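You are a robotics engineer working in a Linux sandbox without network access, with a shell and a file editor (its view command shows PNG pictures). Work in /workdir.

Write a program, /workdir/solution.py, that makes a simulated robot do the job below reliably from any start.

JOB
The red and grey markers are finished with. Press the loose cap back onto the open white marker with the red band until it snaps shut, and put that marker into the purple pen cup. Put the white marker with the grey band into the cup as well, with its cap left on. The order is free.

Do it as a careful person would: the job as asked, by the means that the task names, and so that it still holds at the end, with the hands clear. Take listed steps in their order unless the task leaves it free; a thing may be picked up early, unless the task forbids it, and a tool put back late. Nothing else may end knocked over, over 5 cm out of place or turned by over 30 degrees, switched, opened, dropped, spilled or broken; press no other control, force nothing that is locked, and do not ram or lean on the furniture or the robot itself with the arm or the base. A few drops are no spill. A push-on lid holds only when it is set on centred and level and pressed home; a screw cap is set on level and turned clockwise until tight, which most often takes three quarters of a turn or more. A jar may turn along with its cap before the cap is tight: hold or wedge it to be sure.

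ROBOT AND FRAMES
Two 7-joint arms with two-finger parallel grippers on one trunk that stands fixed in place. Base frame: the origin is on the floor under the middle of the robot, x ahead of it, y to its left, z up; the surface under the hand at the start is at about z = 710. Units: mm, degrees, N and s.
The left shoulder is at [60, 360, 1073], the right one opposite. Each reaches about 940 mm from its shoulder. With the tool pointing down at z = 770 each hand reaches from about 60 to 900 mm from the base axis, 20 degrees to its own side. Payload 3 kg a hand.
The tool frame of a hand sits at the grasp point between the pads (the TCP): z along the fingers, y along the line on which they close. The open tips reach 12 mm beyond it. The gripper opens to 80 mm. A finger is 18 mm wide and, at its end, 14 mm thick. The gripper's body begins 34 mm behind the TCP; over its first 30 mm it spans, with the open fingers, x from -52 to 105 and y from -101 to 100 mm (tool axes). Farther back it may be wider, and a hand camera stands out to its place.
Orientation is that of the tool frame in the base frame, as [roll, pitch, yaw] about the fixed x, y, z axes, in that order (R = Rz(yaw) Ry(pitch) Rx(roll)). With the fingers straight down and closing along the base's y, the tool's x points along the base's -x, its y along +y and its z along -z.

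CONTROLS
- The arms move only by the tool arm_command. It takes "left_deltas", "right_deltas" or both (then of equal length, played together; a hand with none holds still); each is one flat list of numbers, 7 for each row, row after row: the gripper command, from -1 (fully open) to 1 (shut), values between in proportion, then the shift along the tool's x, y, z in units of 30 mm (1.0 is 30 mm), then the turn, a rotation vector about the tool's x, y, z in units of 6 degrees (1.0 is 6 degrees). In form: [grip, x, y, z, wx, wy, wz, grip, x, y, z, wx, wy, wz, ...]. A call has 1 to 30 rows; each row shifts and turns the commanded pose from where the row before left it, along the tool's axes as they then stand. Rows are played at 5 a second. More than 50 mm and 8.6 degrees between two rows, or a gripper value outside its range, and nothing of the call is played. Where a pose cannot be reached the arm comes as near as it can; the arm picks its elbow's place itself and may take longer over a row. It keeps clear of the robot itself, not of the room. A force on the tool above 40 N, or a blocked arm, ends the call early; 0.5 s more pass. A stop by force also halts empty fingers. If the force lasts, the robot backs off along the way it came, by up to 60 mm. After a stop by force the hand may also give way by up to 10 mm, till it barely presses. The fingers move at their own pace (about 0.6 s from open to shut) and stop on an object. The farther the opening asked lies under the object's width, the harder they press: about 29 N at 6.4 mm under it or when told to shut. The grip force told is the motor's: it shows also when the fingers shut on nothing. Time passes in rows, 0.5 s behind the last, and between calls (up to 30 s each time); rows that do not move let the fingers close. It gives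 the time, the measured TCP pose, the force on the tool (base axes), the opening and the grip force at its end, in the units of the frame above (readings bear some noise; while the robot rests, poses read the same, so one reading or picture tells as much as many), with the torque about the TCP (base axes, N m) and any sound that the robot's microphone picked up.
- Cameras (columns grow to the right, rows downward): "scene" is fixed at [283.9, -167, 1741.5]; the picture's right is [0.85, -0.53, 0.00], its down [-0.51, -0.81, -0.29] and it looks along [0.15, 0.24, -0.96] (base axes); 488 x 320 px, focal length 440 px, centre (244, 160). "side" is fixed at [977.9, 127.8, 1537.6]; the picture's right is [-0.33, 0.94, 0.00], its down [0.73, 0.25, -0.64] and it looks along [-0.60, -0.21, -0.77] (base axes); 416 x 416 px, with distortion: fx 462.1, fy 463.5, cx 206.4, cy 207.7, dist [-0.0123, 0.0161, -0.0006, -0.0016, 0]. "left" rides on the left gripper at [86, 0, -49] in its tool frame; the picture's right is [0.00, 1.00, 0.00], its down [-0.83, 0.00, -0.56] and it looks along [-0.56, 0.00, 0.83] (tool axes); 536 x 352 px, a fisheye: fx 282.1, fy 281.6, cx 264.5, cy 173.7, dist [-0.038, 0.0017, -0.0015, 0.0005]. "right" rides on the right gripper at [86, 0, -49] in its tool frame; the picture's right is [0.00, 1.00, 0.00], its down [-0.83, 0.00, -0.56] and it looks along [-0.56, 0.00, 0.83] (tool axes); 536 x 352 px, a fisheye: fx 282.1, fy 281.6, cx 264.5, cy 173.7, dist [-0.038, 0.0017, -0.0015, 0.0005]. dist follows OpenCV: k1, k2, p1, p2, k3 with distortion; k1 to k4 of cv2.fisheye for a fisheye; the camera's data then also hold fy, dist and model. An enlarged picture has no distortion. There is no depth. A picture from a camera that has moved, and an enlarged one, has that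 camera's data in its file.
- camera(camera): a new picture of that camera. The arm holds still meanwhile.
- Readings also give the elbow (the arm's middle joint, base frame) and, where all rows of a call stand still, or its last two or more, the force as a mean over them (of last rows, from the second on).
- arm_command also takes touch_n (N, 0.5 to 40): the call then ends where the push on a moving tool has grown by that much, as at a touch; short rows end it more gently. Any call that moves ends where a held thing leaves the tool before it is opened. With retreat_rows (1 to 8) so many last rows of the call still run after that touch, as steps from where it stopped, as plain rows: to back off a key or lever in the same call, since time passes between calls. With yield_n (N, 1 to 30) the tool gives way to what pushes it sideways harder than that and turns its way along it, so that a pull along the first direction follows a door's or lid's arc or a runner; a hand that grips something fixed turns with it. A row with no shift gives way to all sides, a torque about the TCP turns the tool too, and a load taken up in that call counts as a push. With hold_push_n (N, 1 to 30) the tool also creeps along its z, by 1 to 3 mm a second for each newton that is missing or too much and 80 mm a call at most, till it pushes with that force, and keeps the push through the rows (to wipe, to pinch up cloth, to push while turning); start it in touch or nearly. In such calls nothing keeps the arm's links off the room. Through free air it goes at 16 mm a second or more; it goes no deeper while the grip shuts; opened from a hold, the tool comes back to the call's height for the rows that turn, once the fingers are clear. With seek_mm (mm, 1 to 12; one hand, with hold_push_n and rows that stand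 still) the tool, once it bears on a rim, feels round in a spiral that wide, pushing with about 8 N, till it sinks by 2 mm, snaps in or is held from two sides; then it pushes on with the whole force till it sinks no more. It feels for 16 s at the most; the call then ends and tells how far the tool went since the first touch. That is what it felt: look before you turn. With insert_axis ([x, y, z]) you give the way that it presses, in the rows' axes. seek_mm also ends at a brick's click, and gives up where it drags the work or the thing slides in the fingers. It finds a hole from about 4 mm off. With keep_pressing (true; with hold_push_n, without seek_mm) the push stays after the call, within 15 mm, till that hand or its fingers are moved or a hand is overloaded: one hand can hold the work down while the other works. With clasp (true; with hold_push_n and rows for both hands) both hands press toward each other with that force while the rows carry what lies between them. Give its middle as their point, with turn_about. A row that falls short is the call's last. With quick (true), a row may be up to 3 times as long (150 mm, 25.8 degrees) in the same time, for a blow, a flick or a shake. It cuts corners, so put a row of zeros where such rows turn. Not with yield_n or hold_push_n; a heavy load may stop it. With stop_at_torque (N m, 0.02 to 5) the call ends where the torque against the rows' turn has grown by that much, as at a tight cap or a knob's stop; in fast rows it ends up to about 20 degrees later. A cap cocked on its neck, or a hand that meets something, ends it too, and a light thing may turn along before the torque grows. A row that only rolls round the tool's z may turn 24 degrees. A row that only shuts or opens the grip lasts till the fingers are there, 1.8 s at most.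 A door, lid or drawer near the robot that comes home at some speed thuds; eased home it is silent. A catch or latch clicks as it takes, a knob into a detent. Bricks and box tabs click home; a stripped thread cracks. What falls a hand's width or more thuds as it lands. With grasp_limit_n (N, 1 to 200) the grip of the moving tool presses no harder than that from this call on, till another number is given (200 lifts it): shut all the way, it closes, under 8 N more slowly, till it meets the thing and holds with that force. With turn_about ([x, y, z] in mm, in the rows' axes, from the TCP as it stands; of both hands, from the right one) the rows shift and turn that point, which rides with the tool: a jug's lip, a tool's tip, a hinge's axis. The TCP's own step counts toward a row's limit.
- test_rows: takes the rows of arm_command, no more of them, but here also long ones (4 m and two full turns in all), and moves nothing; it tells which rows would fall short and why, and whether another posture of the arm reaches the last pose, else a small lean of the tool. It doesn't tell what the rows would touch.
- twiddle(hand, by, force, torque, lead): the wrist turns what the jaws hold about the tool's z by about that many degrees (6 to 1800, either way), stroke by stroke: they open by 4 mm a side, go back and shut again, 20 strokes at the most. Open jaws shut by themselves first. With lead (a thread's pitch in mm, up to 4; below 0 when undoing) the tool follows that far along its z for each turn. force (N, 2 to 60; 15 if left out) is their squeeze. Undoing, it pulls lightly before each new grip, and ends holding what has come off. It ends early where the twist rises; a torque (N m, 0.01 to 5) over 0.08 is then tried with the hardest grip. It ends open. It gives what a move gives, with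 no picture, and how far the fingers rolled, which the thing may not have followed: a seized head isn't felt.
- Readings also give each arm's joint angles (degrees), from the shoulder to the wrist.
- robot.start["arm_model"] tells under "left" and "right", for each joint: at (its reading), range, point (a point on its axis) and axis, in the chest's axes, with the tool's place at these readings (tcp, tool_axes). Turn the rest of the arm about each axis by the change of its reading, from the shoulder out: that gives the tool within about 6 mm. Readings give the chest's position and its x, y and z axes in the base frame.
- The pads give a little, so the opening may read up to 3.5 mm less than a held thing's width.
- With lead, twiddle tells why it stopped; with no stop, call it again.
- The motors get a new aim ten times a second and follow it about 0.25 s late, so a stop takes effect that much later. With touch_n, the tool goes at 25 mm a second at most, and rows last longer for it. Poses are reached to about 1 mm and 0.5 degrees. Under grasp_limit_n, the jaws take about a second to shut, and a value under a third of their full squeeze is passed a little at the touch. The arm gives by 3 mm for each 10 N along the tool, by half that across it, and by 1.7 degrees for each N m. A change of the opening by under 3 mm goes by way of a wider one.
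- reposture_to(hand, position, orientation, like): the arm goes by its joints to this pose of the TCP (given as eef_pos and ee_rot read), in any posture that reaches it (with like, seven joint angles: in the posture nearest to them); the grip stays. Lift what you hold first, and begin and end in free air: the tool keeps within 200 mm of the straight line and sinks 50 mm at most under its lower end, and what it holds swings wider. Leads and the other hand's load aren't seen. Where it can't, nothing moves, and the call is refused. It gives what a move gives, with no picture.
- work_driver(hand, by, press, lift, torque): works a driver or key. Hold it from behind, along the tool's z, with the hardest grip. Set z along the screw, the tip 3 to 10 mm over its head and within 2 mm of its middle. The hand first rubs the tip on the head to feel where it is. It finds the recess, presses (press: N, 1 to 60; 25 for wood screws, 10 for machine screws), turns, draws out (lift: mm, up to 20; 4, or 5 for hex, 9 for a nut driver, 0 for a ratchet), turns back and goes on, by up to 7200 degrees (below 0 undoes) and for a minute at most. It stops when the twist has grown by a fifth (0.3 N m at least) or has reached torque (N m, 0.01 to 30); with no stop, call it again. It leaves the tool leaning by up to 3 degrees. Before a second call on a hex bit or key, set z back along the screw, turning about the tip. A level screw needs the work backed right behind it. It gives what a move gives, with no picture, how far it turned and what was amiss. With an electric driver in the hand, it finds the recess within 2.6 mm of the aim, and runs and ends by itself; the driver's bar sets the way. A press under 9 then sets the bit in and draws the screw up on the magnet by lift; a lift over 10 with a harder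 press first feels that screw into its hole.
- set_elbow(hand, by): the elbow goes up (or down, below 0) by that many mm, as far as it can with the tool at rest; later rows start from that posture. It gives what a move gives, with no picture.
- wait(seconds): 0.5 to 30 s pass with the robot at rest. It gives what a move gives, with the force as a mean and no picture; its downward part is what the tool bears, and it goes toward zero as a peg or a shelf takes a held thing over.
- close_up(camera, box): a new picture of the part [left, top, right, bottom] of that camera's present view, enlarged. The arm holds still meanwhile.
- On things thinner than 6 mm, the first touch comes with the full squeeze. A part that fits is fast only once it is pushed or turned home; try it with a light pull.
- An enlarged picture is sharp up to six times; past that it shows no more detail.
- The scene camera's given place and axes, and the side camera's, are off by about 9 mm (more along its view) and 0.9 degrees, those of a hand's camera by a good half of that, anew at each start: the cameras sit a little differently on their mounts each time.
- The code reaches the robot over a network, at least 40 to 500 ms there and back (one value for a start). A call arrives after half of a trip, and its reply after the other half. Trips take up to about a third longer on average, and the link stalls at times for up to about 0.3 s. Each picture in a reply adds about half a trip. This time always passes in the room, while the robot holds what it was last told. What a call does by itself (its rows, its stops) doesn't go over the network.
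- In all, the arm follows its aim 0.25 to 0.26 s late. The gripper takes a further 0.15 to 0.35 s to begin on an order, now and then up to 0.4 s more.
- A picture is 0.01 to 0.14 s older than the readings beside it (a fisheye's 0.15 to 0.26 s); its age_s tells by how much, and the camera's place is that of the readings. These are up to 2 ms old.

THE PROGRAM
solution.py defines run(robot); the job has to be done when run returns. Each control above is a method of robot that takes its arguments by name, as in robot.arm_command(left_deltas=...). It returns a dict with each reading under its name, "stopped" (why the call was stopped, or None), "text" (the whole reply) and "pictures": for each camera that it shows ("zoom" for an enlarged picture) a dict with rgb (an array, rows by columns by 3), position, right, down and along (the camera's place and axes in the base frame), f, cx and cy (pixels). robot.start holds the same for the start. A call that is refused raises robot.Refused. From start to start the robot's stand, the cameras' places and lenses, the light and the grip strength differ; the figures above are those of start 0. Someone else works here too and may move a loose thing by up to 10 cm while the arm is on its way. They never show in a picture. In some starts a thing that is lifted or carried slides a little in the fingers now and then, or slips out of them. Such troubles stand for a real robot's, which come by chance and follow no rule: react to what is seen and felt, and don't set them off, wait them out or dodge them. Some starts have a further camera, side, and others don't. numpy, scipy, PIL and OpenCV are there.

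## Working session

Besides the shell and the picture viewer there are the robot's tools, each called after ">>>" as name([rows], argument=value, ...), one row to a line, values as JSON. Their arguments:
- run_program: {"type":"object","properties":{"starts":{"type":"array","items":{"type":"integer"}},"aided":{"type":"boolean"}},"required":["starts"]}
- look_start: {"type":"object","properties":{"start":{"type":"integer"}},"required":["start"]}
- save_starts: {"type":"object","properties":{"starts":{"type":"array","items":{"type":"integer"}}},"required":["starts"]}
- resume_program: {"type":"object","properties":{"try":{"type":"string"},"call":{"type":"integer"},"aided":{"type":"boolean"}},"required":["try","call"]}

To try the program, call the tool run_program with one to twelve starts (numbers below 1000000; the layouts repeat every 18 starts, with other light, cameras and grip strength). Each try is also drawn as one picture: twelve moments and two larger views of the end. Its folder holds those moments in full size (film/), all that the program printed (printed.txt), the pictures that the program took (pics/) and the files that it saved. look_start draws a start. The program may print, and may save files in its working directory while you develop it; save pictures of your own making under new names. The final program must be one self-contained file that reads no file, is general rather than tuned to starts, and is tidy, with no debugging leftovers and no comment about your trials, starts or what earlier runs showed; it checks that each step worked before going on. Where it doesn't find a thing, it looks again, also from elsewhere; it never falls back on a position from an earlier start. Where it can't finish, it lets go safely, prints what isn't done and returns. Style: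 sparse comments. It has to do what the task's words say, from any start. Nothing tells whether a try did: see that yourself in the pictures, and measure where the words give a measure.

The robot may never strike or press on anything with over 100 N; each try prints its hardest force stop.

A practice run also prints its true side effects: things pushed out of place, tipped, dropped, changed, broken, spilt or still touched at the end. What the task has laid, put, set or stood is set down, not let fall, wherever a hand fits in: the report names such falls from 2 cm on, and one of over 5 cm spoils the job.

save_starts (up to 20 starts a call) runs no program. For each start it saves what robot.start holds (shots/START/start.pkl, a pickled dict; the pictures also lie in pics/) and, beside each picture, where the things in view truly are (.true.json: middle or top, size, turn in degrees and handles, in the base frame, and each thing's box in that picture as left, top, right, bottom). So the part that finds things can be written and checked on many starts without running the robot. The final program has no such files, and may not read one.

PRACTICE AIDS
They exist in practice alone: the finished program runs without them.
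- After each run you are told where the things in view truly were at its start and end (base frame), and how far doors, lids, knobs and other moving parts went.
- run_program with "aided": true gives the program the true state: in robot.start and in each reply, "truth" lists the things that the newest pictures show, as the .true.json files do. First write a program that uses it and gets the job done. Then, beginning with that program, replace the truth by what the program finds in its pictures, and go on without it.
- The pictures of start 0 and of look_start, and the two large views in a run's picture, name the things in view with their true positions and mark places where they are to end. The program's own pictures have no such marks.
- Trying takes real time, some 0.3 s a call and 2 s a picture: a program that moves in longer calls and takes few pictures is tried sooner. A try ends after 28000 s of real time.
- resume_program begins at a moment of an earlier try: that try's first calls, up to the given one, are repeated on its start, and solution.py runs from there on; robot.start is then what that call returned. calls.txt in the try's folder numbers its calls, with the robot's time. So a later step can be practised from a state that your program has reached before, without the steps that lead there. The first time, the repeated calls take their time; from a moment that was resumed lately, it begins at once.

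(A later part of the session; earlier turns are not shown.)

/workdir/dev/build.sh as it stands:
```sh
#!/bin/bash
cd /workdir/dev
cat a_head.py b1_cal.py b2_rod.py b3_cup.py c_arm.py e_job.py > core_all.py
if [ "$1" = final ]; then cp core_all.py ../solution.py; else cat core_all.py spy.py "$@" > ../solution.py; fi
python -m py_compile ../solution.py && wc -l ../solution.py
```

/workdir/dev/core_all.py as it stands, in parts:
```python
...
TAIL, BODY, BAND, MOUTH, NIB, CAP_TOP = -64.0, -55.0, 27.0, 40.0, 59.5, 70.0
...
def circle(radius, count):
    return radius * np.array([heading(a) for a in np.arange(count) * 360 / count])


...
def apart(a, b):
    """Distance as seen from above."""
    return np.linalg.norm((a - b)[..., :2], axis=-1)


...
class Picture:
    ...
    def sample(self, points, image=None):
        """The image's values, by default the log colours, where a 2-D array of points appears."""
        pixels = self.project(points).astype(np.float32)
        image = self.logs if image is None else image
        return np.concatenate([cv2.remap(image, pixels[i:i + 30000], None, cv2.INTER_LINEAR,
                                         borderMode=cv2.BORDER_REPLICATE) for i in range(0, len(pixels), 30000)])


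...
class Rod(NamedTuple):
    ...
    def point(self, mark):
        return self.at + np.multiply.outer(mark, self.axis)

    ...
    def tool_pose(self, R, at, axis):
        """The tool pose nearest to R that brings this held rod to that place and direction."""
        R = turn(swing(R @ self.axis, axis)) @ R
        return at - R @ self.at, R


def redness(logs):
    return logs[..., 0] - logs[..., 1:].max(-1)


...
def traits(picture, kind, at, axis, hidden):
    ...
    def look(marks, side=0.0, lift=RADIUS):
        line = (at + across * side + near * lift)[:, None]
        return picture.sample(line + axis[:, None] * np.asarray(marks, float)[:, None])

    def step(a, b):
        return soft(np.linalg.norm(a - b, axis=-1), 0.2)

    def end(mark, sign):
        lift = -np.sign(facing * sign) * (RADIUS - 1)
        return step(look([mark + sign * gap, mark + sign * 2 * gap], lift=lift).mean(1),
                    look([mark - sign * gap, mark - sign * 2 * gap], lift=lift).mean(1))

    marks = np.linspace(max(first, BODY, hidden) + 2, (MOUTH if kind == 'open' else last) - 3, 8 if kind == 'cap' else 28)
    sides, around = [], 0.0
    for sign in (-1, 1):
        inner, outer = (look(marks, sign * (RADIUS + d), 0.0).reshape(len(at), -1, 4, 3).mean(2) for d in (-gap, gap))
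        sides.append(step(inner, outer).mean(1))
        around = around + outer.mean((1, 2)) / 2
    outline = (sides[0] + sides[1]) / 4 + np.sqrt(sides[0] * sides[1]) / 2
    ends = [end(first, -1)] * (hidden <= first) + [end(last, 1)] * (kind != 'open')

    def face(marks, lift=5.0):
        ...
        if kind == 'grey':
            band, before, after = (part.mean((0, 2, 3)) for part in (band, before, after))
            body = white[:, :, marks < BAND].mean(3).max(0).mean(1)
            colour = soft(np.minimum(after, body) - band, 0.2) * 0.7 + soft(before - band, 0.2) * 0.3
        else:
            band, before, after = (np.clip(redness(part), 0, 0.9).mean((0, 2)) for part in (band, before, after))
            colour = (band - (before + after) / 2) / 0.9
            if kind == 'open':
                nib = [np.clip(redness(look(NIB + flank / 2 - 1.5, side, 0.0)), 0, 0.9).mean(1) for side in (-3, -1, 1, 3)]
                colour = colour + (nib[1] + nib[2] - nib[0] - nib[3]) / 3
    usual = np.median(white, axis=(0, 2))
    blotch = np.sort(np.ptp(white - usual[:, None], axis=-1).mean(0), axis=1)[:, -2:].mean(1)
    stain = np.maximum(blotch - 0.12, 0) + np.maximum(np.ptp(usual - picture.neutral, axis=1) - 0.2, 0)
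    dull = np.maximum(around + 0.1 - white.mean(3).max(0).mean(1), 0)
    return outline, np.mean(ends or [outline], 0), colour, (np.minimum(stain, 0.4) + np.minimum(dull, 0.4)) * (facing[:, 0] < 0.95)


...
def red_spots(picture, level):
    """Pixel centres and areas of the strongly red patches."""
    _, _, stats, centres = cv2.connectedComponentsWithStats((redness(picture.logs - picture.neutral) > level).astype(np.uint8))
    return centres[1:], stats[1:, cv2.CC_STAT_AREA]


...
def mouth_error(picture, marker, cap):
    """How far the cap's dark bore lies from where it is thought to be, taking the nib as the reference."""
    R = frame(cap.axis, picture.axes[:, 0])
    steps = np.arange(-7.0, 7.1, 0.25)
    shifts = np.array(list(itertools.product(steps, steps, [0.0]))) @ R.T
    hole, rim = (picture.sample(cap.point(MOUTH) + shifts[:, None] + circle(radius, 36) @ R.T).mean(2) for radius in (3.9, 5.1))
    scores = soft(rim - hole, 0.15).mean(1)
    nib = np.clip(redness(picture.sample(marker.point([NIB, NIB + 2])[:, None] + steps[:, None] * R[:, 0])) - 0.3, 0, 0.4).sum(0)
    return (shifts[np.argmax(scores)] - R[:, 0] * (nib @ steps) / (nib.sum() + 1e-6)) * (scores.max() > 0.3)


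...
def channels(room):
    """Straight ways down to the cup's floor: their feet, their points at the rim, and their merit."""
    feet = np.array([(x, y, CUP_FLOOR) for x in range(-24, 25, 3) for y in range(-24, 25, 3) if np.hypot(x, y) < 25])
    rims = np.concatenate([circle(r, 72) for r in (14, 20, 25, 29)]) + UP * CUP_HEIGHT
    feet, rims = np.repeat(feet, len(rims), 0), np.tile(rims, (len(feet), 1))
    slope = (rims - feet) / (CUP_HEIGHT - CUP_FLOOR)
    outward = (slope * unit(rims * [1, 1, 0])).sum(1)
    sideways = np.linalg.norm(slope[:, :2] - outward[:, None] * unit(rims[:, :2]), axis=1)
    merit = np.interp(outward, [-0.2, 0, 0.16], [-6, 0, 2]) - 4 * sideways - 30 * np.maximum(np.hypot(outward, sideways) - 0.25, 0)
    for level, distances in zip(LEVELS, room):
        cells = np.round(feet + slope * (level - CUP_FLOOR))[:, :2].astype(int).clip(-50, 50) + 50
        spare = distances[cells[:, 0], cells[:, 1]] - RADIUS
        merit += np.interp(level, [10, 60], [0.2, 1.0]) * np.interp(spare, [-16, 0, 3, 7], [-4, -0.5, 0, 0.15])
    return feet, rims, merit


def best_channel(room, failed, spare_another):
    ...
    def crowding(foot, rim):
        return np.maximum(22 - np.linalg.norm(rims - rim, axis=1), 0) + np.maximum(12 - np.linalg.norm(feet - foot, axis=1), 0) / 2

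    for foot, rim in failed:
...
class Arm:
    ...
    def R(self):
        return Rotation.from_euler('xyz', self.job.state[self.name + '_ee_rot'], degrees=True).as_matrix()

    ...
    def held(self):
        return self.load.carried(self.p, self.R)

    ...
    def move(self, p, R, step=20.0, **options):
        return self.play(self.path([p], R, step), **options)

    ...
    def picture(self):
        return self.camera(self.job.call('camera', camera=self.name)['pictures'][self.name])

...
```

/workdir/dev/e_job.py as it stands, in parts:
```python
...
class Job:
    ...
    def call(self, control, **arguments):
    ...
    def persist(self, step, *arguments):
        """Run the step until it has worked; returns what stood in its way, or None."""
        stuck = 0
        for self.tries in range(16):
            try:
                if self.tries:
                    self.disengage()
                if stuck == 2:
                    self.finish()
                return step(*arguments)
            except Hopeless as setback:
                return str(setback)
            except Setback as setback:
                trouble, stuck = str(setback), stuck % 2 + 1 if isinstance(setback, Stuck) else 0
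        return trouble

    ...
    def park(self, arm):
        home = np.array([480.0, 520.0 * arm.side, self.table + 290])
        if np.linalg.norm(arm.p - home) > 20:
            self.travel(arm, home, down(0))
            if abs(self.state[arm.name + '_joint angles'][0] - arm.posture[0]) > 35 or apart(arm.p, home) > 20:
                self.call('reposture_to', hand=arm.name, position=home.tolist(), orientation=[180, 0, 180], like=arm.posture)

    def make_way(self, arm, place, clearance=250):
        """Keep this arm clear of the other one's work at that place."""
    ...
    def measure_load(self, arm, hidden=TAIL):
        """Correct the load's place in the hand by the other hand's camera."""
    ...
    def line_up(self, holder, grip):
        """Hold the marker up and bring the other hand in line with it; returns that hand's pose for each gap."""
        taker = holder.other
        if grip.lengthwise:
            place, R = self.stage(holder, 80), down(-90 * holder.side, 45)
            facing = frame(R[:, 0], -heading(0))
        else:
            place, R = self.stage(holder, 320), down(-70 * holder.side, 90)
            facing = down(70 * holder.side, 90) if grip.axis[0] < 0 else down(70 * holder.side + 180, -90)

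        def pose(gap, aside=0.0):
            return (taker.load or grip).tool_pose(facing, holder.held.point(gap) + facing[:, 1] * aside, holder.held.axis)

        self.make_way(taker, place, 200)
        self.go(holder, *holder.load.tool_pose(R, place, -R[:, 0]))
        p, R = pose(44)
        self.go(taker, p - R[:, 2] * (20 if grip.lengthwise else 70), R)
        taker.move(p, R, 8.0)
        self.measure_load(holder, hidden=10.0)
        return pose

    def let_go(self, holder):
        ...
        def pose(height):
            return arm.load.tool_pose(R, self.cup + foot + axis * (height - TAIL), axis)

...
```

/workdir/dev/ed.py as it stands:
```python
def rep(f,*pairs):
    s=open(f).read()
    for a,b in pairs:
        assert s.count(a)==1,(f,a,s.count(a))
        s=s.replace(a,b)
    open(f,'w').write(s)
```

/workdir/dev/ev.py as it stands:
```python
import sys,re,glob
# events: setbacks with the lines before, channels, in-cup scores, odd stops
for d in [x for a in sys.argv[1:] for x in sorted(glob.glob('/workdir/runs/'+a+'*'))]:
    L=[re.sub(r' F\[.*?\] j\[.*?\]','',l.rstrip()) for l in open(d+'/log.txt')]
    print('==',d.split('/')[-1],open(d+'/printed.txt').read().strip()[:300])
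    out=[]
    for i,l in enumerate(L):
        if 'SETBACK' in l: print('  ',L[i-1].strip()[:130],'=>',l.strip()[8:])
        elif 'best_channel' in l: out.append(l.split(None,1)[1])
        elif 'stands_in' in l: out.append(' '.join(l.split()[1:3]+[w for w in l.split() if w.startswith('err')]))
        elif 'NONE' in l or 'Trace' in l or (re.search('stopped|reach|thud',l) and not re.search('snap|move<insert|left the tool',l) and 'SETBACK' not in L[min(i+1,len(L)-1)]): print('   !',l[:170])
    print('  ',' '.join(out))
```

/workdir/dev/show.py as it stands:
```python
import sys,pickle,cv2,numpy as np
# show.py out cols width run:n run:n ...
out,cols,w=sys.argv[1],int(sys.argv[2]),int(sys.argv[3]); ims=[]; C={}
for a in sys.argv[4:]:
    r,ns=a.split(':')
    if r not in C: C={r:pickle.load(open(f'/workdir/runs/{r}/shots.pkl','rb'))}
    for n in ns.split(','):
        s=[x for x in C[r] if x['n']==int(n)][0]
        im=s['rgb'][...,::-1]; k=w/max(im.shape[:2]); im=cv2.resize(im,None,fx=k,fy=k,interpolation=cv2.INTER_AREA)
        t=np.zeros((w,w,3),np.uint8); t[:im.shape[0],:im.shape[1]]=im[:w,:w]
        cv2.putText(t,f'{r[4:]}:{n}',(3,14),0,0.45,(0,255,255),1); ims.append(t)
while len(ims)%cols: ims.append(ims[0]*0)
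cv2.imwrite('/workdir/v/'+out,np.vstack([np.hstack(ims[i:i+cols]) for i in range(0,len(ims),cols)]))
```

>>> run_program(starts=[15,37,38,39], aided=true)

```text
start 15: the program ran to its end; ended at 768 s after 380 calls; force stops 0; side effects: none; picture: runs/020_start15/film.png
truly, at the start (base frame, mm): red marker middle [681.0, -131.0, 716.0], turned -127.0 degrees; pen cup middle [432.0, 111.0, 759.0], turned -90.0 degrees; grey marker middle [330.0, -34.0, 716.0], turned -92.0 degrees; lilac marker cap middle [465.0, 131.0, 820.0], turned -154.0 degrees; mint green marker cap middle [451.0, 123.0, 823.0], turned -139.0 degrees; pine green marker cap middle [463.0, 91.0, 826.0], turned 106.0 degrees; light blue marker cap middle [396.0, 117.0, 831.0], turned 27.0 degrees; salmon marker cap middle [451.0, 80.0, 829.0], turned 79.0 degrees; yellow marker cap middle [438.0, 72.0, 825.0], turned 84.0 degrees; turquoise marker cap middle [423.0, 74.0, 825.0], turned 101.0 degrees; orchid pink marker cap middle [403.0, 87.0, 819.0], turned 62.0 degrees; pine green marker middle [456.0, 109.0, 775.0], turned 106.0 degrees; salmon marker middle [455.0, 94.0, 777.0], turned 79.0 degrees; lilac marker middle [443.0, 118.0, 772.0], turned -154.0 degrees; light blue marker middle [407.0, 123.0, 777.0], turned 27.0 degrees; mint green marker middle [435.0, 107.0, 774.0], turned -139.0 degrees
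truly, at the end (base frame, mm): red marker middle [438.0, 131.0, 778.0], turned 74.0 degrees; pen cup middle [432.0, 111.0, 759.0], turned -90.0 degrees; grey marker middle [330.0, -34.0, 716.0], turned -92.0 degrees; striped drawing middle [402.0, -226.0, 711.0]; red marker cap middle [438.0, 131.0, 832.0], turned 83.0 degrees; lilac marker cap middle [465.0, 131.0, 820.0], turned -153.0 degrees; mint green marker cap middle [451.0, 123.0, 823.0], turned -139.0 degrees; light blue marker cap middle [397.0, 116.0, 831.0], turned 38.0 degrees
truly, parts that move: table drawer slides from 0 (shut) to 300 (open) mm: 0 at the start, 0 to 0 on the way, 0 at the end

start 37: the program ran to its end; ended at 295 s after 146 calls; force stops 0; side effects: none; picture: runs/020_start37/film.png
truly, at the start (base frame, mm): red marker middle [681.0, -131.0, 716.0], turned -127.0 degrees; pen cup middle [432.0, 111.0, 759.0], turned -90.0 degrees; grey marker middle [330.0, -34.0, 716.0], turned -92.0 degrees; lilac marker cap middle [465.0, 131.0, 820.0], turned -154.0 degrees; mint green marker cap middle [451.0, 123.0, 823.0], turned -139.0 degrees; pine green marker cap middle [463.0, 90.0, 826.0], turned 106.0 degrees; salmon marker cap middle [451.0, 80.0, 829.0], turned 79.0 degrees; light blue marker cap middle [397.0, 117.0, 831.0], turned 27.0 degrees; yellow marker cap middle [438.0, 72.0, 825.0], turned 84.0 degrees; turquoise marker cap middle [423.0, 74.0, 825.0], turned 101.0 degrees; striped drawing middle [402.0, -227.0, 711.0]; orchid pink marker cap middle [403.0, 87.0, 819.0], turned 62.0 degrees; rose pink marker cap middle [503.0, -61.0, 716.0], turned 101.0 degrees; mauve marker cap middle [463.0, -55.0, 716.0], turned 148.0 degrees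; emerald green marker cap middle [517.0, -53.0, 716.0], turned 103.0 degrees; cornflower blue marker cap middle [474.0, -48.0, 716.0], turned 31.0 degrees
truly, at the end (base frame, mm): red marker middle [440.0, 137.0, 778.0], turned -110.0 degrees; pen cup middle [432.0, 111.0, 759.0], turned -90.0 degrees; grey marker middle [330.0, -34.0, 716.0], turned -92.0 degrees; red marker cap middle [444.0, 147.0, 831.0], turned -13.0 degrees; striped drawing middle [402.0, -227.0, 711.0]; lilac marker cap middle [465.0, 131.0, 820.0], turned -153.0 degrees; mint green marker cap middle [451.0, 123.0, 823.0], turned -139.0 degrees; light blue marker cap middle [397.0, 114.0, 831.0], turned 42.0 degrees

start 38: the program ran to its end; ended at 294 s after 166 calls; force stops 0; side effects: none; picture: runs/020_start38/film.png
truly, at the start (base frame, mm): red marker middle [681.0, -181.0, 716.0], turned -127.0 degrees; pen cup middle [432.0, 61.0, 759.0], turned -90.0 degrees; grey marker middle [330.0, -84.0, 716.0], turned -92.0 degrees; lilac marker cap middle [465.0, 81.0, 820.0], turned -154.0 degrees; mint green marker cap middle [451.0, 73.0, 823.0], turned -139.0 degrees; pine green marker cap middle [463.0, 40.0, 826.0], turned 106.0 degrees; salmon marker cap middle [451.0, 30.0, 829.0], turned 79.0 degrees; light blue marker cap middle [396.0, 67.0, 831.0], turned 27.0 degrees; yellow marker cap middle [438.0, 22.0, 825.0], turned 84.0 degrees; turquoise marker cap middle [423.0, 24.0, 825.0], turned 101.0 degrees; orchid pink marker cap middle [403.0, 37.0, 819.0], turned 62.0 degrees; pine green marker middle [456.0, 59.0, 775.0], turned 106.0 degrees; salmon marker middle [455.0, 44.0, 777.0], turned 79.0 degrees; lilac marker middle [443.0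, 68.0, 772.0], turned -154.0 degrees; yellow marker middle [442.0, 43.0, 775.0], turned 84.0 degrees; mint green marker middle [435.0, 57.0, 774.0], turned -139.0 degrees
truly, at the end (base frame, mm): red marker middle [440.0, 86.0, 777.0], turned -105.0 degrees; pen cup middle [432.0, 61.0, 759.0], turned -90.0 degrees; grey marker middle [330.0, -84.0, 716.0], turned -92.0 degrees; striped drawing middle [402.0, -277.0, 711.0]

start 39: the program ran to its end; ended at 294 s after 149 calls; force stops 0; side effects: none; picture: runs/020_start39/film.png
truly, at the start (base frame, mm): red marker middle [681.0, -81.0, 716.0], turned -127.0 degrees; pen cup middle [432.0, 161.0, 759.0], turned -90.0 degrees; grey marker middle [330.0, 16.0, 716.0], turned -92.0 degrees; lilac marker cap middle [465.0, 181.0, 820.0], turned -154.0 degrees; mint green marker cap middle [451.0, 173.0, 823.0], turned -139.0 degrees; pine green marker cap middle [463.0, 140.0, 826.0], turned 106.0 degrees; salmon marker cap middle [451.0, 130.0, 829.0], turned 79.0 degrees; light blue marker cap middle [397.0, 167.0, 831.0], turned 27.0 degrees; yellow marker cap middle [438.0, 122.0, 825.0], turned 84.0 degrees; turquoise marker cap middle [423.0, 124.0, 825.0], turned 101.0 degrees; orchid pink marker cap middle [403.0, 137.0, 819.0], turned 62.0 degrees; pine green marker middle [456.0, 159.0, 775.0], turned 106.0 degrees; lilac marker middle [443.0, 168.0, 772.0], turned -154.0 degrees; salmon marker middle [455.0, 144.0, 777.0], turned 79.0 degrees; mint green marker middle [435.0, 157.0, 774.0], turned -139.0 degrees; yellow marker middle [442.0, 143.0, 775.0], turned 84.0 degrees
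truly, at the end (base frame, mm): red marker middle [441.0, 185.0, 777.0], turned -104.0 degrees; pen cup middle [432.0, 161.0, 759.0], turned -90.0 degrees; grey marker middle [330.0, 16.0, 716.0], turned -92.0 degrees; red marker cap middle [444.0, 197.0, 831.0], turned -127.0 degrees; lilac marker cap middle [465.0, 181.0, 820.0], turned -153.0 degrees; mint green marker cap middle [451.0, 173.0, 823.0], turned -139.0 degrees; light blue marker cap middle [397.0, 166.0, 831.0], turned 34.0 degrees; pine green marker cap middle [463.0, 140.0, 826.0], turned 108.0 degrees; light blue marker middle [406.0, 173.0, 777.0], turned 34.0 degrees; lilac marker middle [443.0, 168.0, 772.0], turned -153.0 degrees; salmon marker cap middle [451.0, 130.0, 829.0], turned 79.0 degrees; pine green marker middle [457.0, 159.0, 775.0], turned 108.0 degrees; orchid pink marker middle [416.0, 161.0, 772.0], turned 55.0 degrees; orchid pink marker cap middle [404.0, 136.0, 818.0], turned 55.0 degrees; mint green marker middle [435.0, 157.0, 774.0], turned -139.0 degrees; yellow marker cap middle [438.0, 122.0, 825.0], turned 84.0 degrees
truly, parts that move: table drawer slides from 0 (shut) to 300 (open) mm: 0 at the start, 0 to 0 on the way, 0 at the end
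```

```bash
cd /workdir/dev && python ev.py 020_ | cut -c1-260; grep -h "DROPPED\|END" ../runs/020_*/log.txt
```

```text
== 020_start15 
   ! 61 128s grip<release<dev l [630,-20,830] w59.8 heard: thud
   ! DROPPED thud
   ! 78 157s move<pick<fetch<cap_marker l [526,14,734] w31.7 stopped in row 4 (left hand): the force on the tool changed by as much as was asked; the commanded pose now lies o
   79 158s move<back_off<pick<fetch l [526,14,736] w31.7 => the way to the loose cap was blocked
   ! 97 195s move<pick<fetch<cap_marker l [527,14,734] w32.4 stopped in row 3 (left hand): the force on the tool changed by as much as was asked; the commanded pose now lies o
   98 197s move<back_off<pick<fetch l [527,14,734] w32.5 => the way to the loose cap was blocked
   ! 116 233s move<pick<fetch<cap_marker l [529,14,732] w32.0 stopped in row 5 (left hand): the force on the tool changed by as much as was asked; the commanded pose now lies 
   117 234s move<back_off<pick<fetch l [530,14,734] w32.0 => the way to the loose cap was blocked
   ! 135 270s move<pick<fetch<cap_marker l [526,16,736] w32.0 stopped in row 3 (left hand): the force on the tool changed by as much as was asked; the commanded pose now lies 
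   136 272s move<back_off<pick<fetch l [526,16,738] w32.0 => the way to the loose cap was blocked
   ! 154 310s move<pick<fetch<cap_marker l [527,14,734] w32.0 stopped in row 4 (left hand): the force on the tool changed by as much as was asked; the commanded pose now lies 
   155 311s move<back_off<pick<fetch l [527,14,736] w31.9 => the way to the loose cap was blocked
   ! 171 344s move<pick<fetch<cap_marker l [530,14,732] w32.3 stopped in row 5 (left hand): the force on the tool changed by as much as was asked; the commanded pose now lies 
   172 346s move<back_off<pick<fetch l [529,13,734] w32.3 => the way to the loose cap was blocked
   ! 190 382s move<pick<fetch<cap_marker l [525,15,736] w32.1 stopped in row 3 (left hand): the force on the tool changed by as much as was asked; the commanded pose now lies 
   191 383s move<back_off<pick<fetch l [525,17,738] w32.1 => the way to the loose cap was blocked
   ! 207 418s move<pick<fetch<cap_marker l [527,14,734] w32.3 stopped in row 4 (left hand): the force on the tool changed by as much as was asked; the commanded pose now lies 
   208 420s move<back_off<pick<fetch l [527,14,735] w32.3 => the way to the loose cap was blocked
   ! 237 481s move<press_cap<cap_marker<dev l [598,-239,1104] w11.6 stopped in row 8 (left hand): the force on the tool changed by as much as was asked; the commanded pose now
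   ! 238 485s move<press_cap<cap_marker<dev l [598,-236,1087] w11.6 stopped in row 17 (left hand): the force on the tool changed by as much as was asked; the commanded pose no
   ! 245 496s move<press_cap<cap_marker<dev l [597,-242,1109] w11.6 stopped in row 4 (left hand): the force on the tool changed by as much as was asked; the commanded pose now
   ! 253 506s move<press_cap<cap_marker<dev l [600,-240,1109] w11.6 stopped in row 5 (left hand): the force on the tool changed by as much as was asked; the commanded pose now
   ! 260 525s move<lay_down<empty_hands<cap_marker l [608,30,724] w11.6 stopped in row 6 (left hand): the force on the tool changed by as much as was asked; the commanded pose
   ! 269 553s move<lay_down<empty_hands<cap_marker r [610,153,727] w11.5 stopped in row 9 (right hand): the force on the tool changed by as much as was asked; the commanded po
   271 556s move<lay_down<empty_hands<cap_marker r [609,153,789] w32.5 => the cap did not snap on
   [6.0,18.0] [7.5,28.0] red 0.76 err[-2.8,0.7,-1.2]
== 020_start37 
   [3.0,15.0] [9.9,27.3] red 0.72 err[-1.5,3.8,-1.6]
== 020_start38 
   refine open -0.02 [684.0,-188.0,716.0] [0.93,0.37,0.0] err[-4.9,63.2,0.2] moved[3.2,-6.5,0.0] 4.6d => the open red marker is no longer where it was
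   ! 77 134s grip<release<dev l [631,-71,830] w60.3 heard: thud
   ! DROPPED thud
   [6.0,12.0] [7.5,28.0] red 0.64 err[-4.1,-2.3,-2.7]
== 020_start39 
   ! 58 120s grip<release<dev l [631,32,830] w60.1 heard: thud
   ! DROPPED thud
   [6.0,12.0] [7.5,28.0] red 0.69 err[5.3,2.8,-0.9]
DROPPED thud
END None
END None
DROPPED 
END None
END None
DROPPED thud
END None
END None
DROPPED thud
END None
END None
```

```bash
cd /workdir/dev && sed -n '/^6[2-9] /,/^8[0-9] /p' ../runs/020_start15/log.txt | head -40 | cut -c1-150; python show.py a.png 3 420 020_start15:73,75,93,223,225,236
```

```text
62 130s move<back_off<dev l [618,-10,856] w59.8 F[0.3,-0.5,0.5] j[32,33,0,120,-7,-3,6]
DROPPED thud
63 134s travel<look_at<locate<fetch l [616,-25,924] w79.8 F[-0.4,0.1,-0.2] j[29,41,5,79,7,76,30]
64 134s picture<locate<fetch<cap_marker l [616,-25,924] w79.8
    find_rods 1.20 [526.0,14.0] | 0.79 [499.0,-40.0] | 0.77 [772.0,-319.0] | 0.77 [530.0,21.0] 
65 134s close_up<locate<fetch<cap_marker l [616,-25,924] w79.8
    find_rods 1.60 [524.0,16.0] | 1.11 [536.0,3.0] | 0.96 [533.0,16.0] | 0.88 [522.0,-4.0] 
66 134s close_up<locate<fetch<cap_marker l [616,-25,924] w79.8
    find_rods 1.18 [506.0,-60.0] | 1.03 [462.0,-55.0] | 0.98 [474.0,-52.0] | 0.96 [516.0,-62.0] 
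67 134s close_up<locate<fetch<cap_marker l [616,-25,924] w79.8
    find_rods 1.60 [524.0,16.0] | 1.11 [536.0,3.0] | 0.98 [519.0,5.0] | 0.95 [533.0,16.0] 
68 137s grip<pick<fetch<cap_marker l [616,-25,923] w31.7 F[-0.4,0.1,0.1] j[29,41,5,79,7,76,30]
69 144s travel<pick<fetch<cap_marker l [543,8,837] w31.7 F[-0.2,0.1,0.1] j[4,34,32,114,-24,42,-122]
70 146s travel<pick<fetch<cap_marker l [523,16,814] w31.7 F[0.5,0.2,-0.4] j[-1,36,36,119,-36,37,-159]
71 146s close_up<pick<fetch<cap_marker l [523,16,814] w31.7
    refine cap 1.68 [527.0,14.0,716.0] [0.77,-0.64,0.0] err[-0.4,0.9,1.1] moved[2.9,-2.1,0.0] 1.2d 
72 149s move<pick<fetch<cap_marker l [526,15,758] w31.7 F[0.4,0.2,-0.3] j[3,43,31,116,-41,32,-156]
73 149s close_up<pick<fetch<cap_marker l [526,15,758] w31.7
    refine cap 1.68 [527.0,14.0,716.0] [0.76,-0.65,0.0] err[0.0,0.8,1.1] moved[0.4,-0.1,0.0] 0.4d 
74 151s move<pick<fetch<cap_marker l [528,14,739] w31.7 F[-0.3,-0.8,-0.4] j[5,46,29,114,-43,31,-155]
75 152s move<settle<pick<fetch l [527,13,736] w31.7 F[0.1,-0.6,-0.6] j[5,46,29,114,-43,31,-156]
76 154s move<settle<pick<fetch l [528,13,737] w31.7 F[-0.3,-0.4,0.3] j[5,46,30,114,-43,31,-156]
77 155s move<settle<pick<fetch l [526,14,738] w31.7 F[0.9,0.0,0.0] j[5,46,29,114,-43,31,-155]
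78 157s move<pick<fetch<cap_marker l [526,14,734] w31.7 F[-0.4,1.0,-0.2] j[5,46,29,114,-43,31,-155] stopped in row 4 (left hand): the force on the too
79 158s move<back_off<pick<fetch l [526,14,736] w31.7 F[0.2,0.0,-0.2] j[5,46,29,114,-43,31,-155]
  SETBACK the way to the loose cap was blocked
80 161s move<back_off<disengage<dev l [526,14,795] w31.7 F[-0.2,0.5,0.0] j[1,39,35,118,-38,36,-158]Traceback (most recent call last):
  File "/workdir/dev/show.py", line 8, in <module>
    s=[x for x in C[r] if x['n']==int(n)][0]
      ~~~~~~~~~~~~~~~~~~~~~~~~~~~~~~~~~~~^^^
IndexError: list index out of range
```

```bash
cd /workdir/dev && awk '/^22[0-9] /{p=1} /^258 /{p=0} p' ../runs/020_start15/log.txt | sed -e 's/ j\[.*\]//' -e 's/stopped in row \([0-9]*\) ([a-z]* hand): the force on the tool changed.*/TOUCH \1/' | cut -c1-150
```

```text
220 447s move<pick<fetch<cap_marker l [529,14,761] w31.5 F[-0.4,-0.4,-0.9]
221 447s close_up<pick<fetch<cap_marker l [529,14,761] w31.5
    refine cap 1.60 [527.0,15.0,716.0] [0.78,-0.62,0.0] err[0.3,2.4,1.1] moved[0.8,1.0,0.0] 1.6d 
222 450s move<pick<fetch<cap_marker l [529,17,739] w31.5 F[0.2,0.4,-0.5]
223 451s move<settle<pick<fetch l [531,14,739] w31.5 F[0.7,0.0,-0.8]
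224 452s move<settle<pick<fetch l [528,15,739] w31.5 F[-0.4,-0.3,0.3]
225 454s move<settle<pick<fetch l [528,15,740] w31.5 F[0.9,-0.5,0.1]
226 455s move<pick<fetch<cap_marker l [530,15,730] w31.5 F[0.6,-0.2,-0.1]
227 457s move<pick<fetch<cap_marker l [530,14,726] w31.5 F[0.6,0.7,3.6]
228 458s grip<pick<fetch<cap_marker l [529,15,724] w11.7 F[0.2,0.2,0.2]
229 460s move<pick<fetch<cap_marker l [529,15,765] w11.7 F[-0.7,-0.3,-0.6]
230 466s travel<line_up<cap_marker<dev r [598,-246,1030] w11.5 F[0.2,-0.4,0.4]
231 472s travel<line_up<cap_marker<dev l [576,-170,1140] w11.7 F[-1.0,-0.4,-1.0]
232 475s move<line_up<cap_marker<dev l [598,-234,1124] w11.7 F[0.6,-0.2,-0.1]
233 475s close_up<measure_load<line_up<cap_marker l [598,-234,1124] w11.7
    refine open 1.52 [603.0,-235.0,1037.0] [-0.04,-0.12,0.99] err[1.6,5.0,7.9] moved[1.8,4.9,7.9] 7.3d 
234 477s move<press_cap<cap_marker<dev l [597,-236,1118] w11.7 F[0.1,-0.1,-0.7]
235 477s close_up<press_cap<cap_marker<dev r [598,-247,1030] w11.5
    mouth_error [1.8,4.1,0.5] 
236 478s move<settle<press_cap<cap_marker l [598,-240,1117] w11.6 F[0.1,0.9,-0.2]
237 481s move<press_cap<cap_marker<dev l [598,-239,1104] w11.6 F[-0.7,1.1,2.1] TOUCH 8
238 485s move<press_cap<cap_marker<dev l [598,-236,1087] w11.6 F[-1.3,0.7,2.1] TOUCH 17
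239 486s move<press_cap<cap_marker<dev l [598,-237,1090] w11.6 F[-0.4,0.3,-0.2]
240 490s move<press_cap<cap_marker<dev l [599,-242,1118] w11.6 F[0.2,0.4,-0.7]
241 491s move<press_cap<cap_marker<dev l [597,-242,1115] w11.6 F[0.1,-0.1,0.3]
242 491s close_up<press_cap<cap_marker<dev r [599,-248,1027] w11.5
    mouth_error [2.7,1.6,0.3] 
243 493s move<settle<press_cap<cap_marker l [597,-243,1114] w11.6 F[-0.5,0.5,-0.4]
244 494s move<settle<press_cap<cap_marker l [596,-243,1114] w11.6 F[-0.4,-0.2,0.8]
245 496s move<press_cap<cap_marker<dev l [597,-242,1109] w11.6 F[0.8,-0.1,1.2] TOUCH 4
246 497s move<press_cap<cap_marker<dev l [596,-242,1114] w11.6 F[-1.3,-0.8,-0.1]
247 499s move<press_cap<cap_marker<dev l [596,-244,1116] w11.6 F[-0.7,-0.1,0.5]
248 500s move<press_cap<cap_marker<dev l [599,-242,1116] w11.6 F[0.8,0.8,-0.5]
249 500s close_up<press_cap<cap_marker<dev r [599,-248,1026] w11.5
    mouth_error [3.3,0.9,0.2] 
250 502s move<settle<press_cap<cap_marker l [601,-241,1114] w11.6 F[0.7,-0.4,0.5]
251 503s move<settle<press_cap<cap_marker l [601,-241,1112] w11.6 F[-0.6,-1.2,-0.4]
252 504s move<settle<press_cap<cap_marker l [600,-240,1113] w11.6 F[-0.1,0.8,0.0]
253 506s move<press_cap<cap_marker<dev l [600,-240,1109] w11.6 F[0.0,-0.3,1.2] TOUCH 5
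254 508s move<press_cap<cap_marker<dev l [601,-240,1111] w11.6 F[0.0,-0.2,0.8]
255 509s move<press_cap<cap_marker<dev l [600,-242,1116] w11.6 F[0.6,0.3,1.3]
256 512s move<back_off<disengage<cap_marker l [580,-189,1135] w11.6 F[-0.3,0.1,1.0]
257 514s move<back_off<disengage<cap_marker r [577,-304,1025] w11.5 F[0.9,1.8,-0.7]
```

```bash
cd /workdir/dev && python show.py a.png 3 420 020_start15:65,73,221,233,235,242
```

```text
(no output)
```

View /workdir/v/a.png

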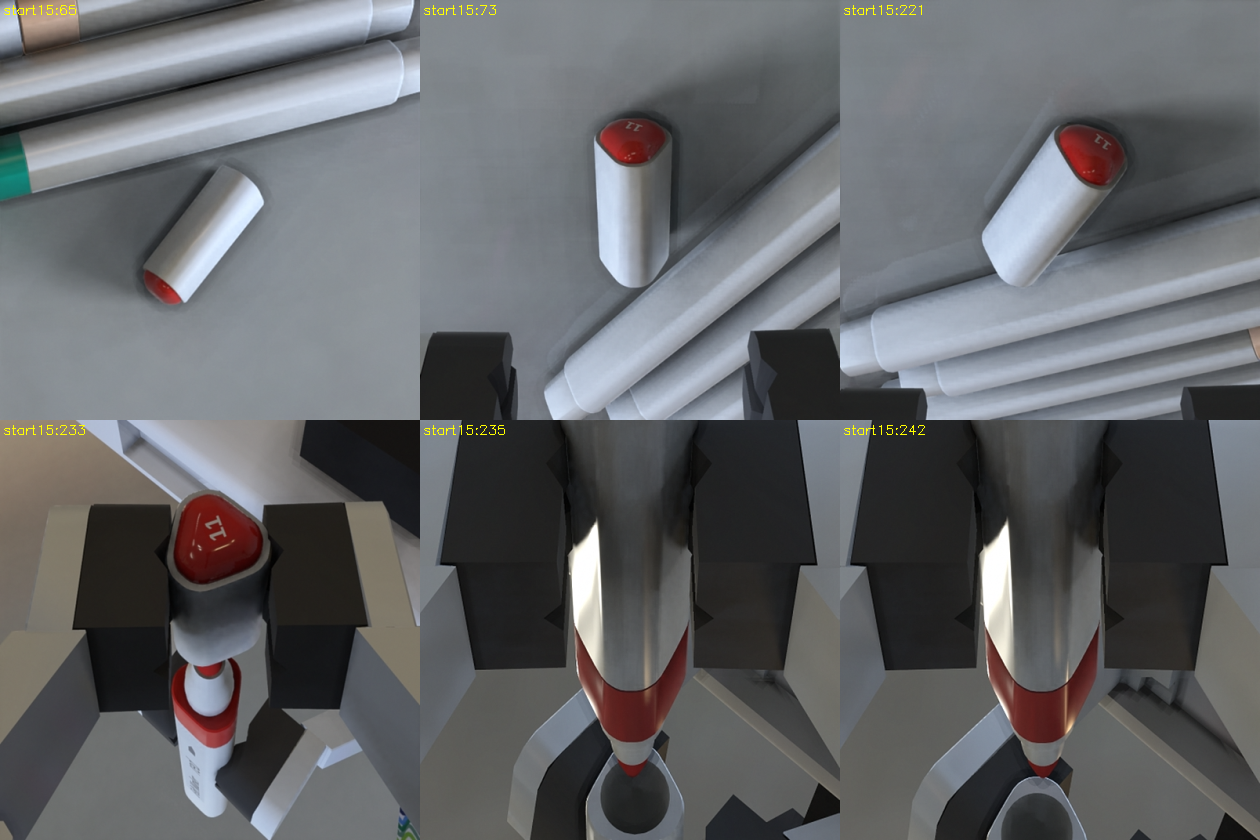

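```bash
cd /workdir/dev && for r in ../runs/01[4-9]_* ../runs/020_*; do echo -n "$(basename $r): "; grep -A2 "measure_load" $r/log.txt | grep refine | awk '{print $2,$3,$6,$7,$8}' | tr '\n' '|'; echo; done | cut -c1-420; echo; grep -B1 "slipped out" ../runs/*/log.txt | grep -v "SETBACK\|^--" | sed -e 's/..\/runs\///' -e 's/ F\[.*\] j\[[^]]*\]//' | cut -c1-190
```

```text
014_start14: open 1.76 err[0.0,0.9,1.5] moved[-0.0,0.3,0.5] 0.0d|open 1.80 err[-0.2,-0.6,2.0] moved[-0.0,-1.5,0.9] 2.0d|
014_start18: open 1.81 err[0.0,0.1,0.6] moved[0.0,0.9,1.2] 0.0d|open 1.84 err[-0.2,0.3,-1.0] moved[-0.0,-0.4,-0.7] 0.0d|
016_start14: open 1.85 err[0.6,3.5,-0.7] moved[1.1,3.0,-2.3] 2.7d|red 1.37 err[0.2,-0.7,-1.8] moved[-0.0,-2.1,1.9] 2.9d|red 1.11 err[0.8,1.0,-1.0] moved[0.6,1.5,1.4] 0.0d|
016_start15: 
016_start19: 
016_start20: 
017_start15: 
017_start19: open 1.79 err[0.9,1.8,1.0] moved[0.8,2.1,0.4] 1.2d|red 1.47 err[-0.4,-1.2,-1.4] moved[-0.0,-2.9,-1.1] 1.9d|red 1.35 err[0.2,0.6,0.4] moved[0.6,1.9,1.8] 0.0d|
017_start20: open 1.96 err[-0.1,0.9,-0.6] moved[0.1,0.3,0.4] 0.7d|red 1.42 err[0.5,-1.4,-3.7] moved[-0.0,-1.8,-2.4] 0.9d|red 1.25 err[0.6,0.2,-1.2] moved[-0.0,2.1,2.1] 0.7d|
017_start22: open 1.56 err[0.4,1.4,-4.6] moved[0.6,1.8,-4.1] 0.5d|red 1.27 err[0.1,-0.5,-1.2] moved[0.0,0.7,2.8] 1.2d|red 1.24 err[0.7,0.4,0.3] moved[0.8,1.8,1.9] 0.9d|
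019_start25: open 1.77 err[-0.3,-0.1,1.5] moved[-0.0,0.3,1.6] 1.9d|red 1.27 err[-0.3,-0.2,0.1] moved[-0.2,-1.4,-1.3] 0.0d|grey 1.23 err[0.1,1.2,-0.8] moved[0.0,2.1,-2.4] 0.0d|grey 1.07 err[0.9,0.5,0.6] moved[0.7,-1.2,1.2] 0.0d|
019_start26: open 1.75 err[0.4,0.1,-0.1] moved[-0.0,-0.8,-0.3] 0.0d|red 1.26 err[0.8,0.3,-0.5] moved[0.6,-0.3,-0.3] 0.0d|grey 1.26 err[-0.2,2.1,-1.0] moved[0.0,1.9,-1.0] 0.2d|grey 1.05 err[-0.0,-1.1,-0.3] moved[0.2,-2.1,2.1] 0.0d|
019_start28: open 1.83 err[0.2,-0.6,0.2] moved[-0.0,-1.1,0.3] 1.9d|red 1.19 err[0.5,0.1,0.5] moved[0.6,0.4,0.4] 0.0d|grey 1.17 err[0.2,2.3,-0.4] moved[-0.0,0.9,-2.5] 0.7d|grey 1.05 err[1.6,-0.1,0.9] moved[1.5,-1.5,1.4] 0.7d|
019_start31: open 1.81 err[0.0,-0.9,1.5] moved[-0.0,-1.5,0.7] 1.7d|red 1.15 err[0.5,-1.2,-1.2] moved[0.7,-1.0,-0.9] 0.7d|grey 1.22 err[0.1,1.9,-1.5] moved[-0.0,2.4,-1.3] 0.0d|grey 1.13 err[0.0,0.5,0.5] moved[0.0,-1.2,1.2] 0.7d|
019_start35: open 1.83 err[-0.1,-0.6,2.7] moved[-0.0,-0.4,1.7] 1.9d|red 1.18 err[0.7,-0.7,-0.1] moved[0.4,-1.1,-1.0] 0.7d|grey 1.22 err[-0.3,1.0,-1.0] moved[-0.0,0.1,-1.2] 0.2d|grey 1.08 err[0.1,-0.0,0.5] moved[0.6,-1.5,1.5] 0.7d|
019_start36: open 1.78 err[-0.4,1.3,0.0] moved[0.0,-0.9,-1.2] 0.0d|red 1.20 err[0.2,-0.4,-0.3] moved[-0.0,-1.1,-1.1] 0.0d|grey 1.29 err[0.2,1.9,-0.7] moved[0.0,1.6,-0.3] 0.0d|grey 1.11 err[0.3,0.3,0.1] moved[0.2,-1.2,1.2] 0.0d|
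020_start15: open 1.52 err[1.6,5.0,7.9] moved[1.8,4.9,7.9] 7.3d|open 1.93 err[0.5,-2.8,0.2] moved[0.8,-2.3,0.2] 1.9d|red 1.50 err[-0.1,0.7,-1.4] moved[0.0,2.4,0.8] 2.6d|red 1.31 err[0.0,0.1,-0.3] moved[-0.0,-0.6,0.5] 0.0d|
020_start37: open 1.93 err[1.8,5.3,0.3] moved[2.0,5.7,-1.5] 5.6d|red 1.34 err[0.1,-0.3,-0.9] moved[-0.0,-4.4,3.6] 4.9d|red 1.24 err[-0.1,0.2,-0.2] moved[-0.2,0.9,0.7] 0.7d|
020_start38: open 1.59 err[0.6,2.4,5.6] moved[0.9,2.5,5.2] 1.9d|red 1.36 err[0.1,-1.1,-0.5] moved[-0.0,-7.3,-2.5] 2.6d|red 1.18 err[0.2,-0.6,0.5] moved[0.2,1.0,0.9] 0.7d|
020_start39: open 1.73 err[1.1,2.5,1.6] moved[0.8,2.3,0.9] 1.9d|red 1.35 err[0.2,-1.0,-1.2] moved[-0.0,-3.4,0.3] 2.9d|red 1.23 err[0.2,1.2,-0.5] moved[0.4,1.2,1.1] 0.0d|

013_start16/log.txt-71 154s travel<make_way<look_at<locate r [696,-219,780] w0.0 stopped in row 7 (right hand): the held thing left the tool; the commanded pose is now the measured one
013_start16/log.txt-95 196s travel<make_way<pick<fetch r [691,-287,778] w0.0 stopped in row 6 (right hand): the held thing left the tool; the commanded pose is now the measured one
013_start16/log.txt-132 268s travel<line_up<cap_marker r [632,-223,805] w0.0 stopped in row 19 (right hand): the held thing left the tool; the commanded pose is now the measured one
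013_start21/log.txt-74 162s move<pick<fetch<cap_marker l [617,32,782] w0.3
013_start21/log.txt-92 191s travel<line_up<cap_marker r [667,-218,805] w0.1 stopped in row 7 (right hand): the held thing left the tool; the commanded pose is now the measured one
013_start23/log.txt-63 130s travel<make_way<pick<fetch r [682,-288,781] w0.0 stopped in row 6 (right hand): the held thing left the tool; the commanded pose is now the measured one
013_start23/log.txt-101 196s travel<line_up<cap_marker r [633,-228,804] w0.2 stopped in row 18 (right hand): the held thing left the tool; the commanded pose is now the measured one
013_start23/log.txt-160 315s travel<line_up<cap_marker r [620,-205,802] w0.0
016_start19/log.txt-123 250s travel<look_at<find_cup<survey_cup l [472,112,941] w79.8 the left forearm leant on something, up to 10 N heard: thud hardest press of base, trunk or arm so far: 
019_start25/log.txt-57 107s travel<look_at<locate<fetch l [580,108,937] w79.9 stopped in row 15 (right hand): the held thing left the tool; the commanded pose is now the measured one
019_start31/log.txt-86 154s travel<line_up<cap_marker r [606,-280,803] w0.1 stopped in row 19 (right hand): the held thing left the tool; the commanded pose is now the measured one
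019_start31/log.txt-105 186s travel<line_up<cap_marker r [602,-284,804] w0.0 stopped in row 16 (right hand): the held thing left the tool; the commanded pose is now the measured one
```

```bash
cd /workdir/dev && python - <<'E'
from ed import rep
rep('e_job.py',
("""        taker.move(p, R, 8.0)
        self.measure_load(holder, hidden=10.0)
""", """        self.measure_load(holder, hidden=10.0)
        taker.move(*pose(44), 8.0)
"""),
("range(16)", "range(20)"))
E
./build.sh; python -m pyflakes core_all.py; for f in a_head.py b1_cal.py b2_rod.py b3_cup.py c_arm.py e_job.py; do awk -v f=$f 'length>120{print f":"NR": "length}' $f; done; python - <<'E'
import ast,re,collections
src=open('/workdir/dev/core_all.py').read()
t=ast.parse(src)
names=set()
for n in ast.walk(t):
    if isinstance(n,(ast.FunctionDef,ast.ClassDef)): names.add(n.name)
    if isinstance(n,ast.Name) and isinstance(n.ctx,ast.Store): names.add(n.id)
    if isinstance(n,ast.Attribute) and isinstance(n.ctx,ast.Store): names.add(n.attr)
print([n for n in names if len(re.findall(r'\b'+n+r'\b',src))<2])
E
```

```text
1146 ../solution.py
b2_rod.py:67: 122
b2_rod.py:100: 123
b2_rod.py:106: 131
b2_rod.py:146: 127
b2_rod.py:196: 128
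b2_rod.py:198: 129
b3_cup.py:65: 131
b3_cup.py:78: 131
e_job.py:76: 125
e_job.py:302: 122
['run']
python3.13: No module named pyflakes
```

```bash
cd /workdir/dev && python - <<'E'
from ed import rep
rep('b2_rod.py',
("""    marks = np.linspace(max(first, BODY, hidden) + 2, (MOUTH if kind == 'open' else last) - 3, 8 if kind == 'cap' else 28)
""", """    count = 8 if kind == 'cap' else 28
    marks = np.linspace(max(first, BODY, hidden) + 2, (MOUTH if kind == 'open' else last) - 3, count)
"""),
("""                nib = [np.clip(redness(look(NIB + flank / 2 - 1.5, side, 0.0)), 0, 0.9).mean(1) for side in (-3, -1, 1, 3)]
""", """                nib = [np.clip(redness(look(NIB + flank / 2 - 1.5, side, 0.0)), 0, 0.9).mean(1)
                       for side in (-3, -1, 1, 3)]
"""),
("""    return outline, np.mean(ends or [outline], 0), colour, (np.minimum(stain, 0.4) + np.minimum(dull, 0.4)) * (facing[:, 0] < 0.95)
""", """    flaws = (np.minimum(stain, 0.4) + np.minimum(dull, 0.4)) * (facing[:, 0] < 0.95)
    return outline, np.mean(ends or [outline], 0), colour, flaws
"""),
("""    _, _, stats, centres = cv2.connectedComponentsWithStats((redness(picture.logs - picture.neutral) > level).astype(np.uint8))
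""", """    red = redness(picture.logs - picture.neutral) > level
    _, _, stats, centres = cv2.connectedComponentsWithStats(red.astype(np.uint8))
"""),
("""    hole, rim = (picture.sample(cap.point(MOUTH) + shifts[:, None] + circle(radius, 36) @ R.T).mean(2) for radius in (3.9, 5.1))
""", """    hole, rim = (picture.sample(cap.point(MOUTH) + shifts[:, None] + circle(radius, 36) @ R.T).mean(2)
                 for radius in (3.9, 5.1))
"""),
("""    nib = np.clip(redness(picture.sample(marker.point([NIB, NIB + 2])[:, None] + steps[:, None] * R[:, 0])) - 0.3, 0, 0.4).sum(0)
""", """    over_nib = picture.sample(marker.point([NIB, NIB + 2])[:, None] + steps[:, None] * R[:, 0])
    nib = np.clip(redness(over_nib) - 0.3, 0, 0.4).sum(0)
"""))
rep('b3_cup.py',
("""    merit = np.interp(outward, [-0.2, 0, 0.16], [-6, 0, 2]) - 4 * sideways - 30 * np.maximum(np.hypot(outward, sideways) - 0.25, 0)
""", """    merit = (np.interp(outward, [-0.2, 0, 0.16], [-6, 0, 2]) - 4 * sideways
             - 30 * np.maximum(np.hypot(outward, sideways) - 0.25, 0))
"""),
("""        return np.maximum(22 - np.linalg.norm(rims - rim, axis=1), 0) + np.maximum(12 - np.linalg.norm(feet - foot, axis=1), 0) / 2
""", """        return np.maximum(22 - apart(rims, rim), 0) + np.maximum(12 - apart(feet, foot), 0) / 2
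"""))
rep('e_job.py',
("""                self.call('reposture_to', hand=arm.name, position=home.tolist(), orientation=[180, 0, 180], like=arm.posture)
""", """                self.call('reposture_to', hand=arm.name, position=home.tolist(), orientation=[180, 0, 180],
                          like=arm.posture)
"""),
("""            return (taker.load or grip).tool_pose(facing, holder.held.point(gap) + facing[:, 1] * aside, holder.held.axis)
""", """            marker = holder.held
            return (taker.load or grip).tool_pose(facing, marker.point(gap) + facing[:, 1] * aside, marker.axis)
"""))
E
./build.sh; awk 'length>120{print NR": "length}' core_all.py
```

```text
1155 ../solution.py
```

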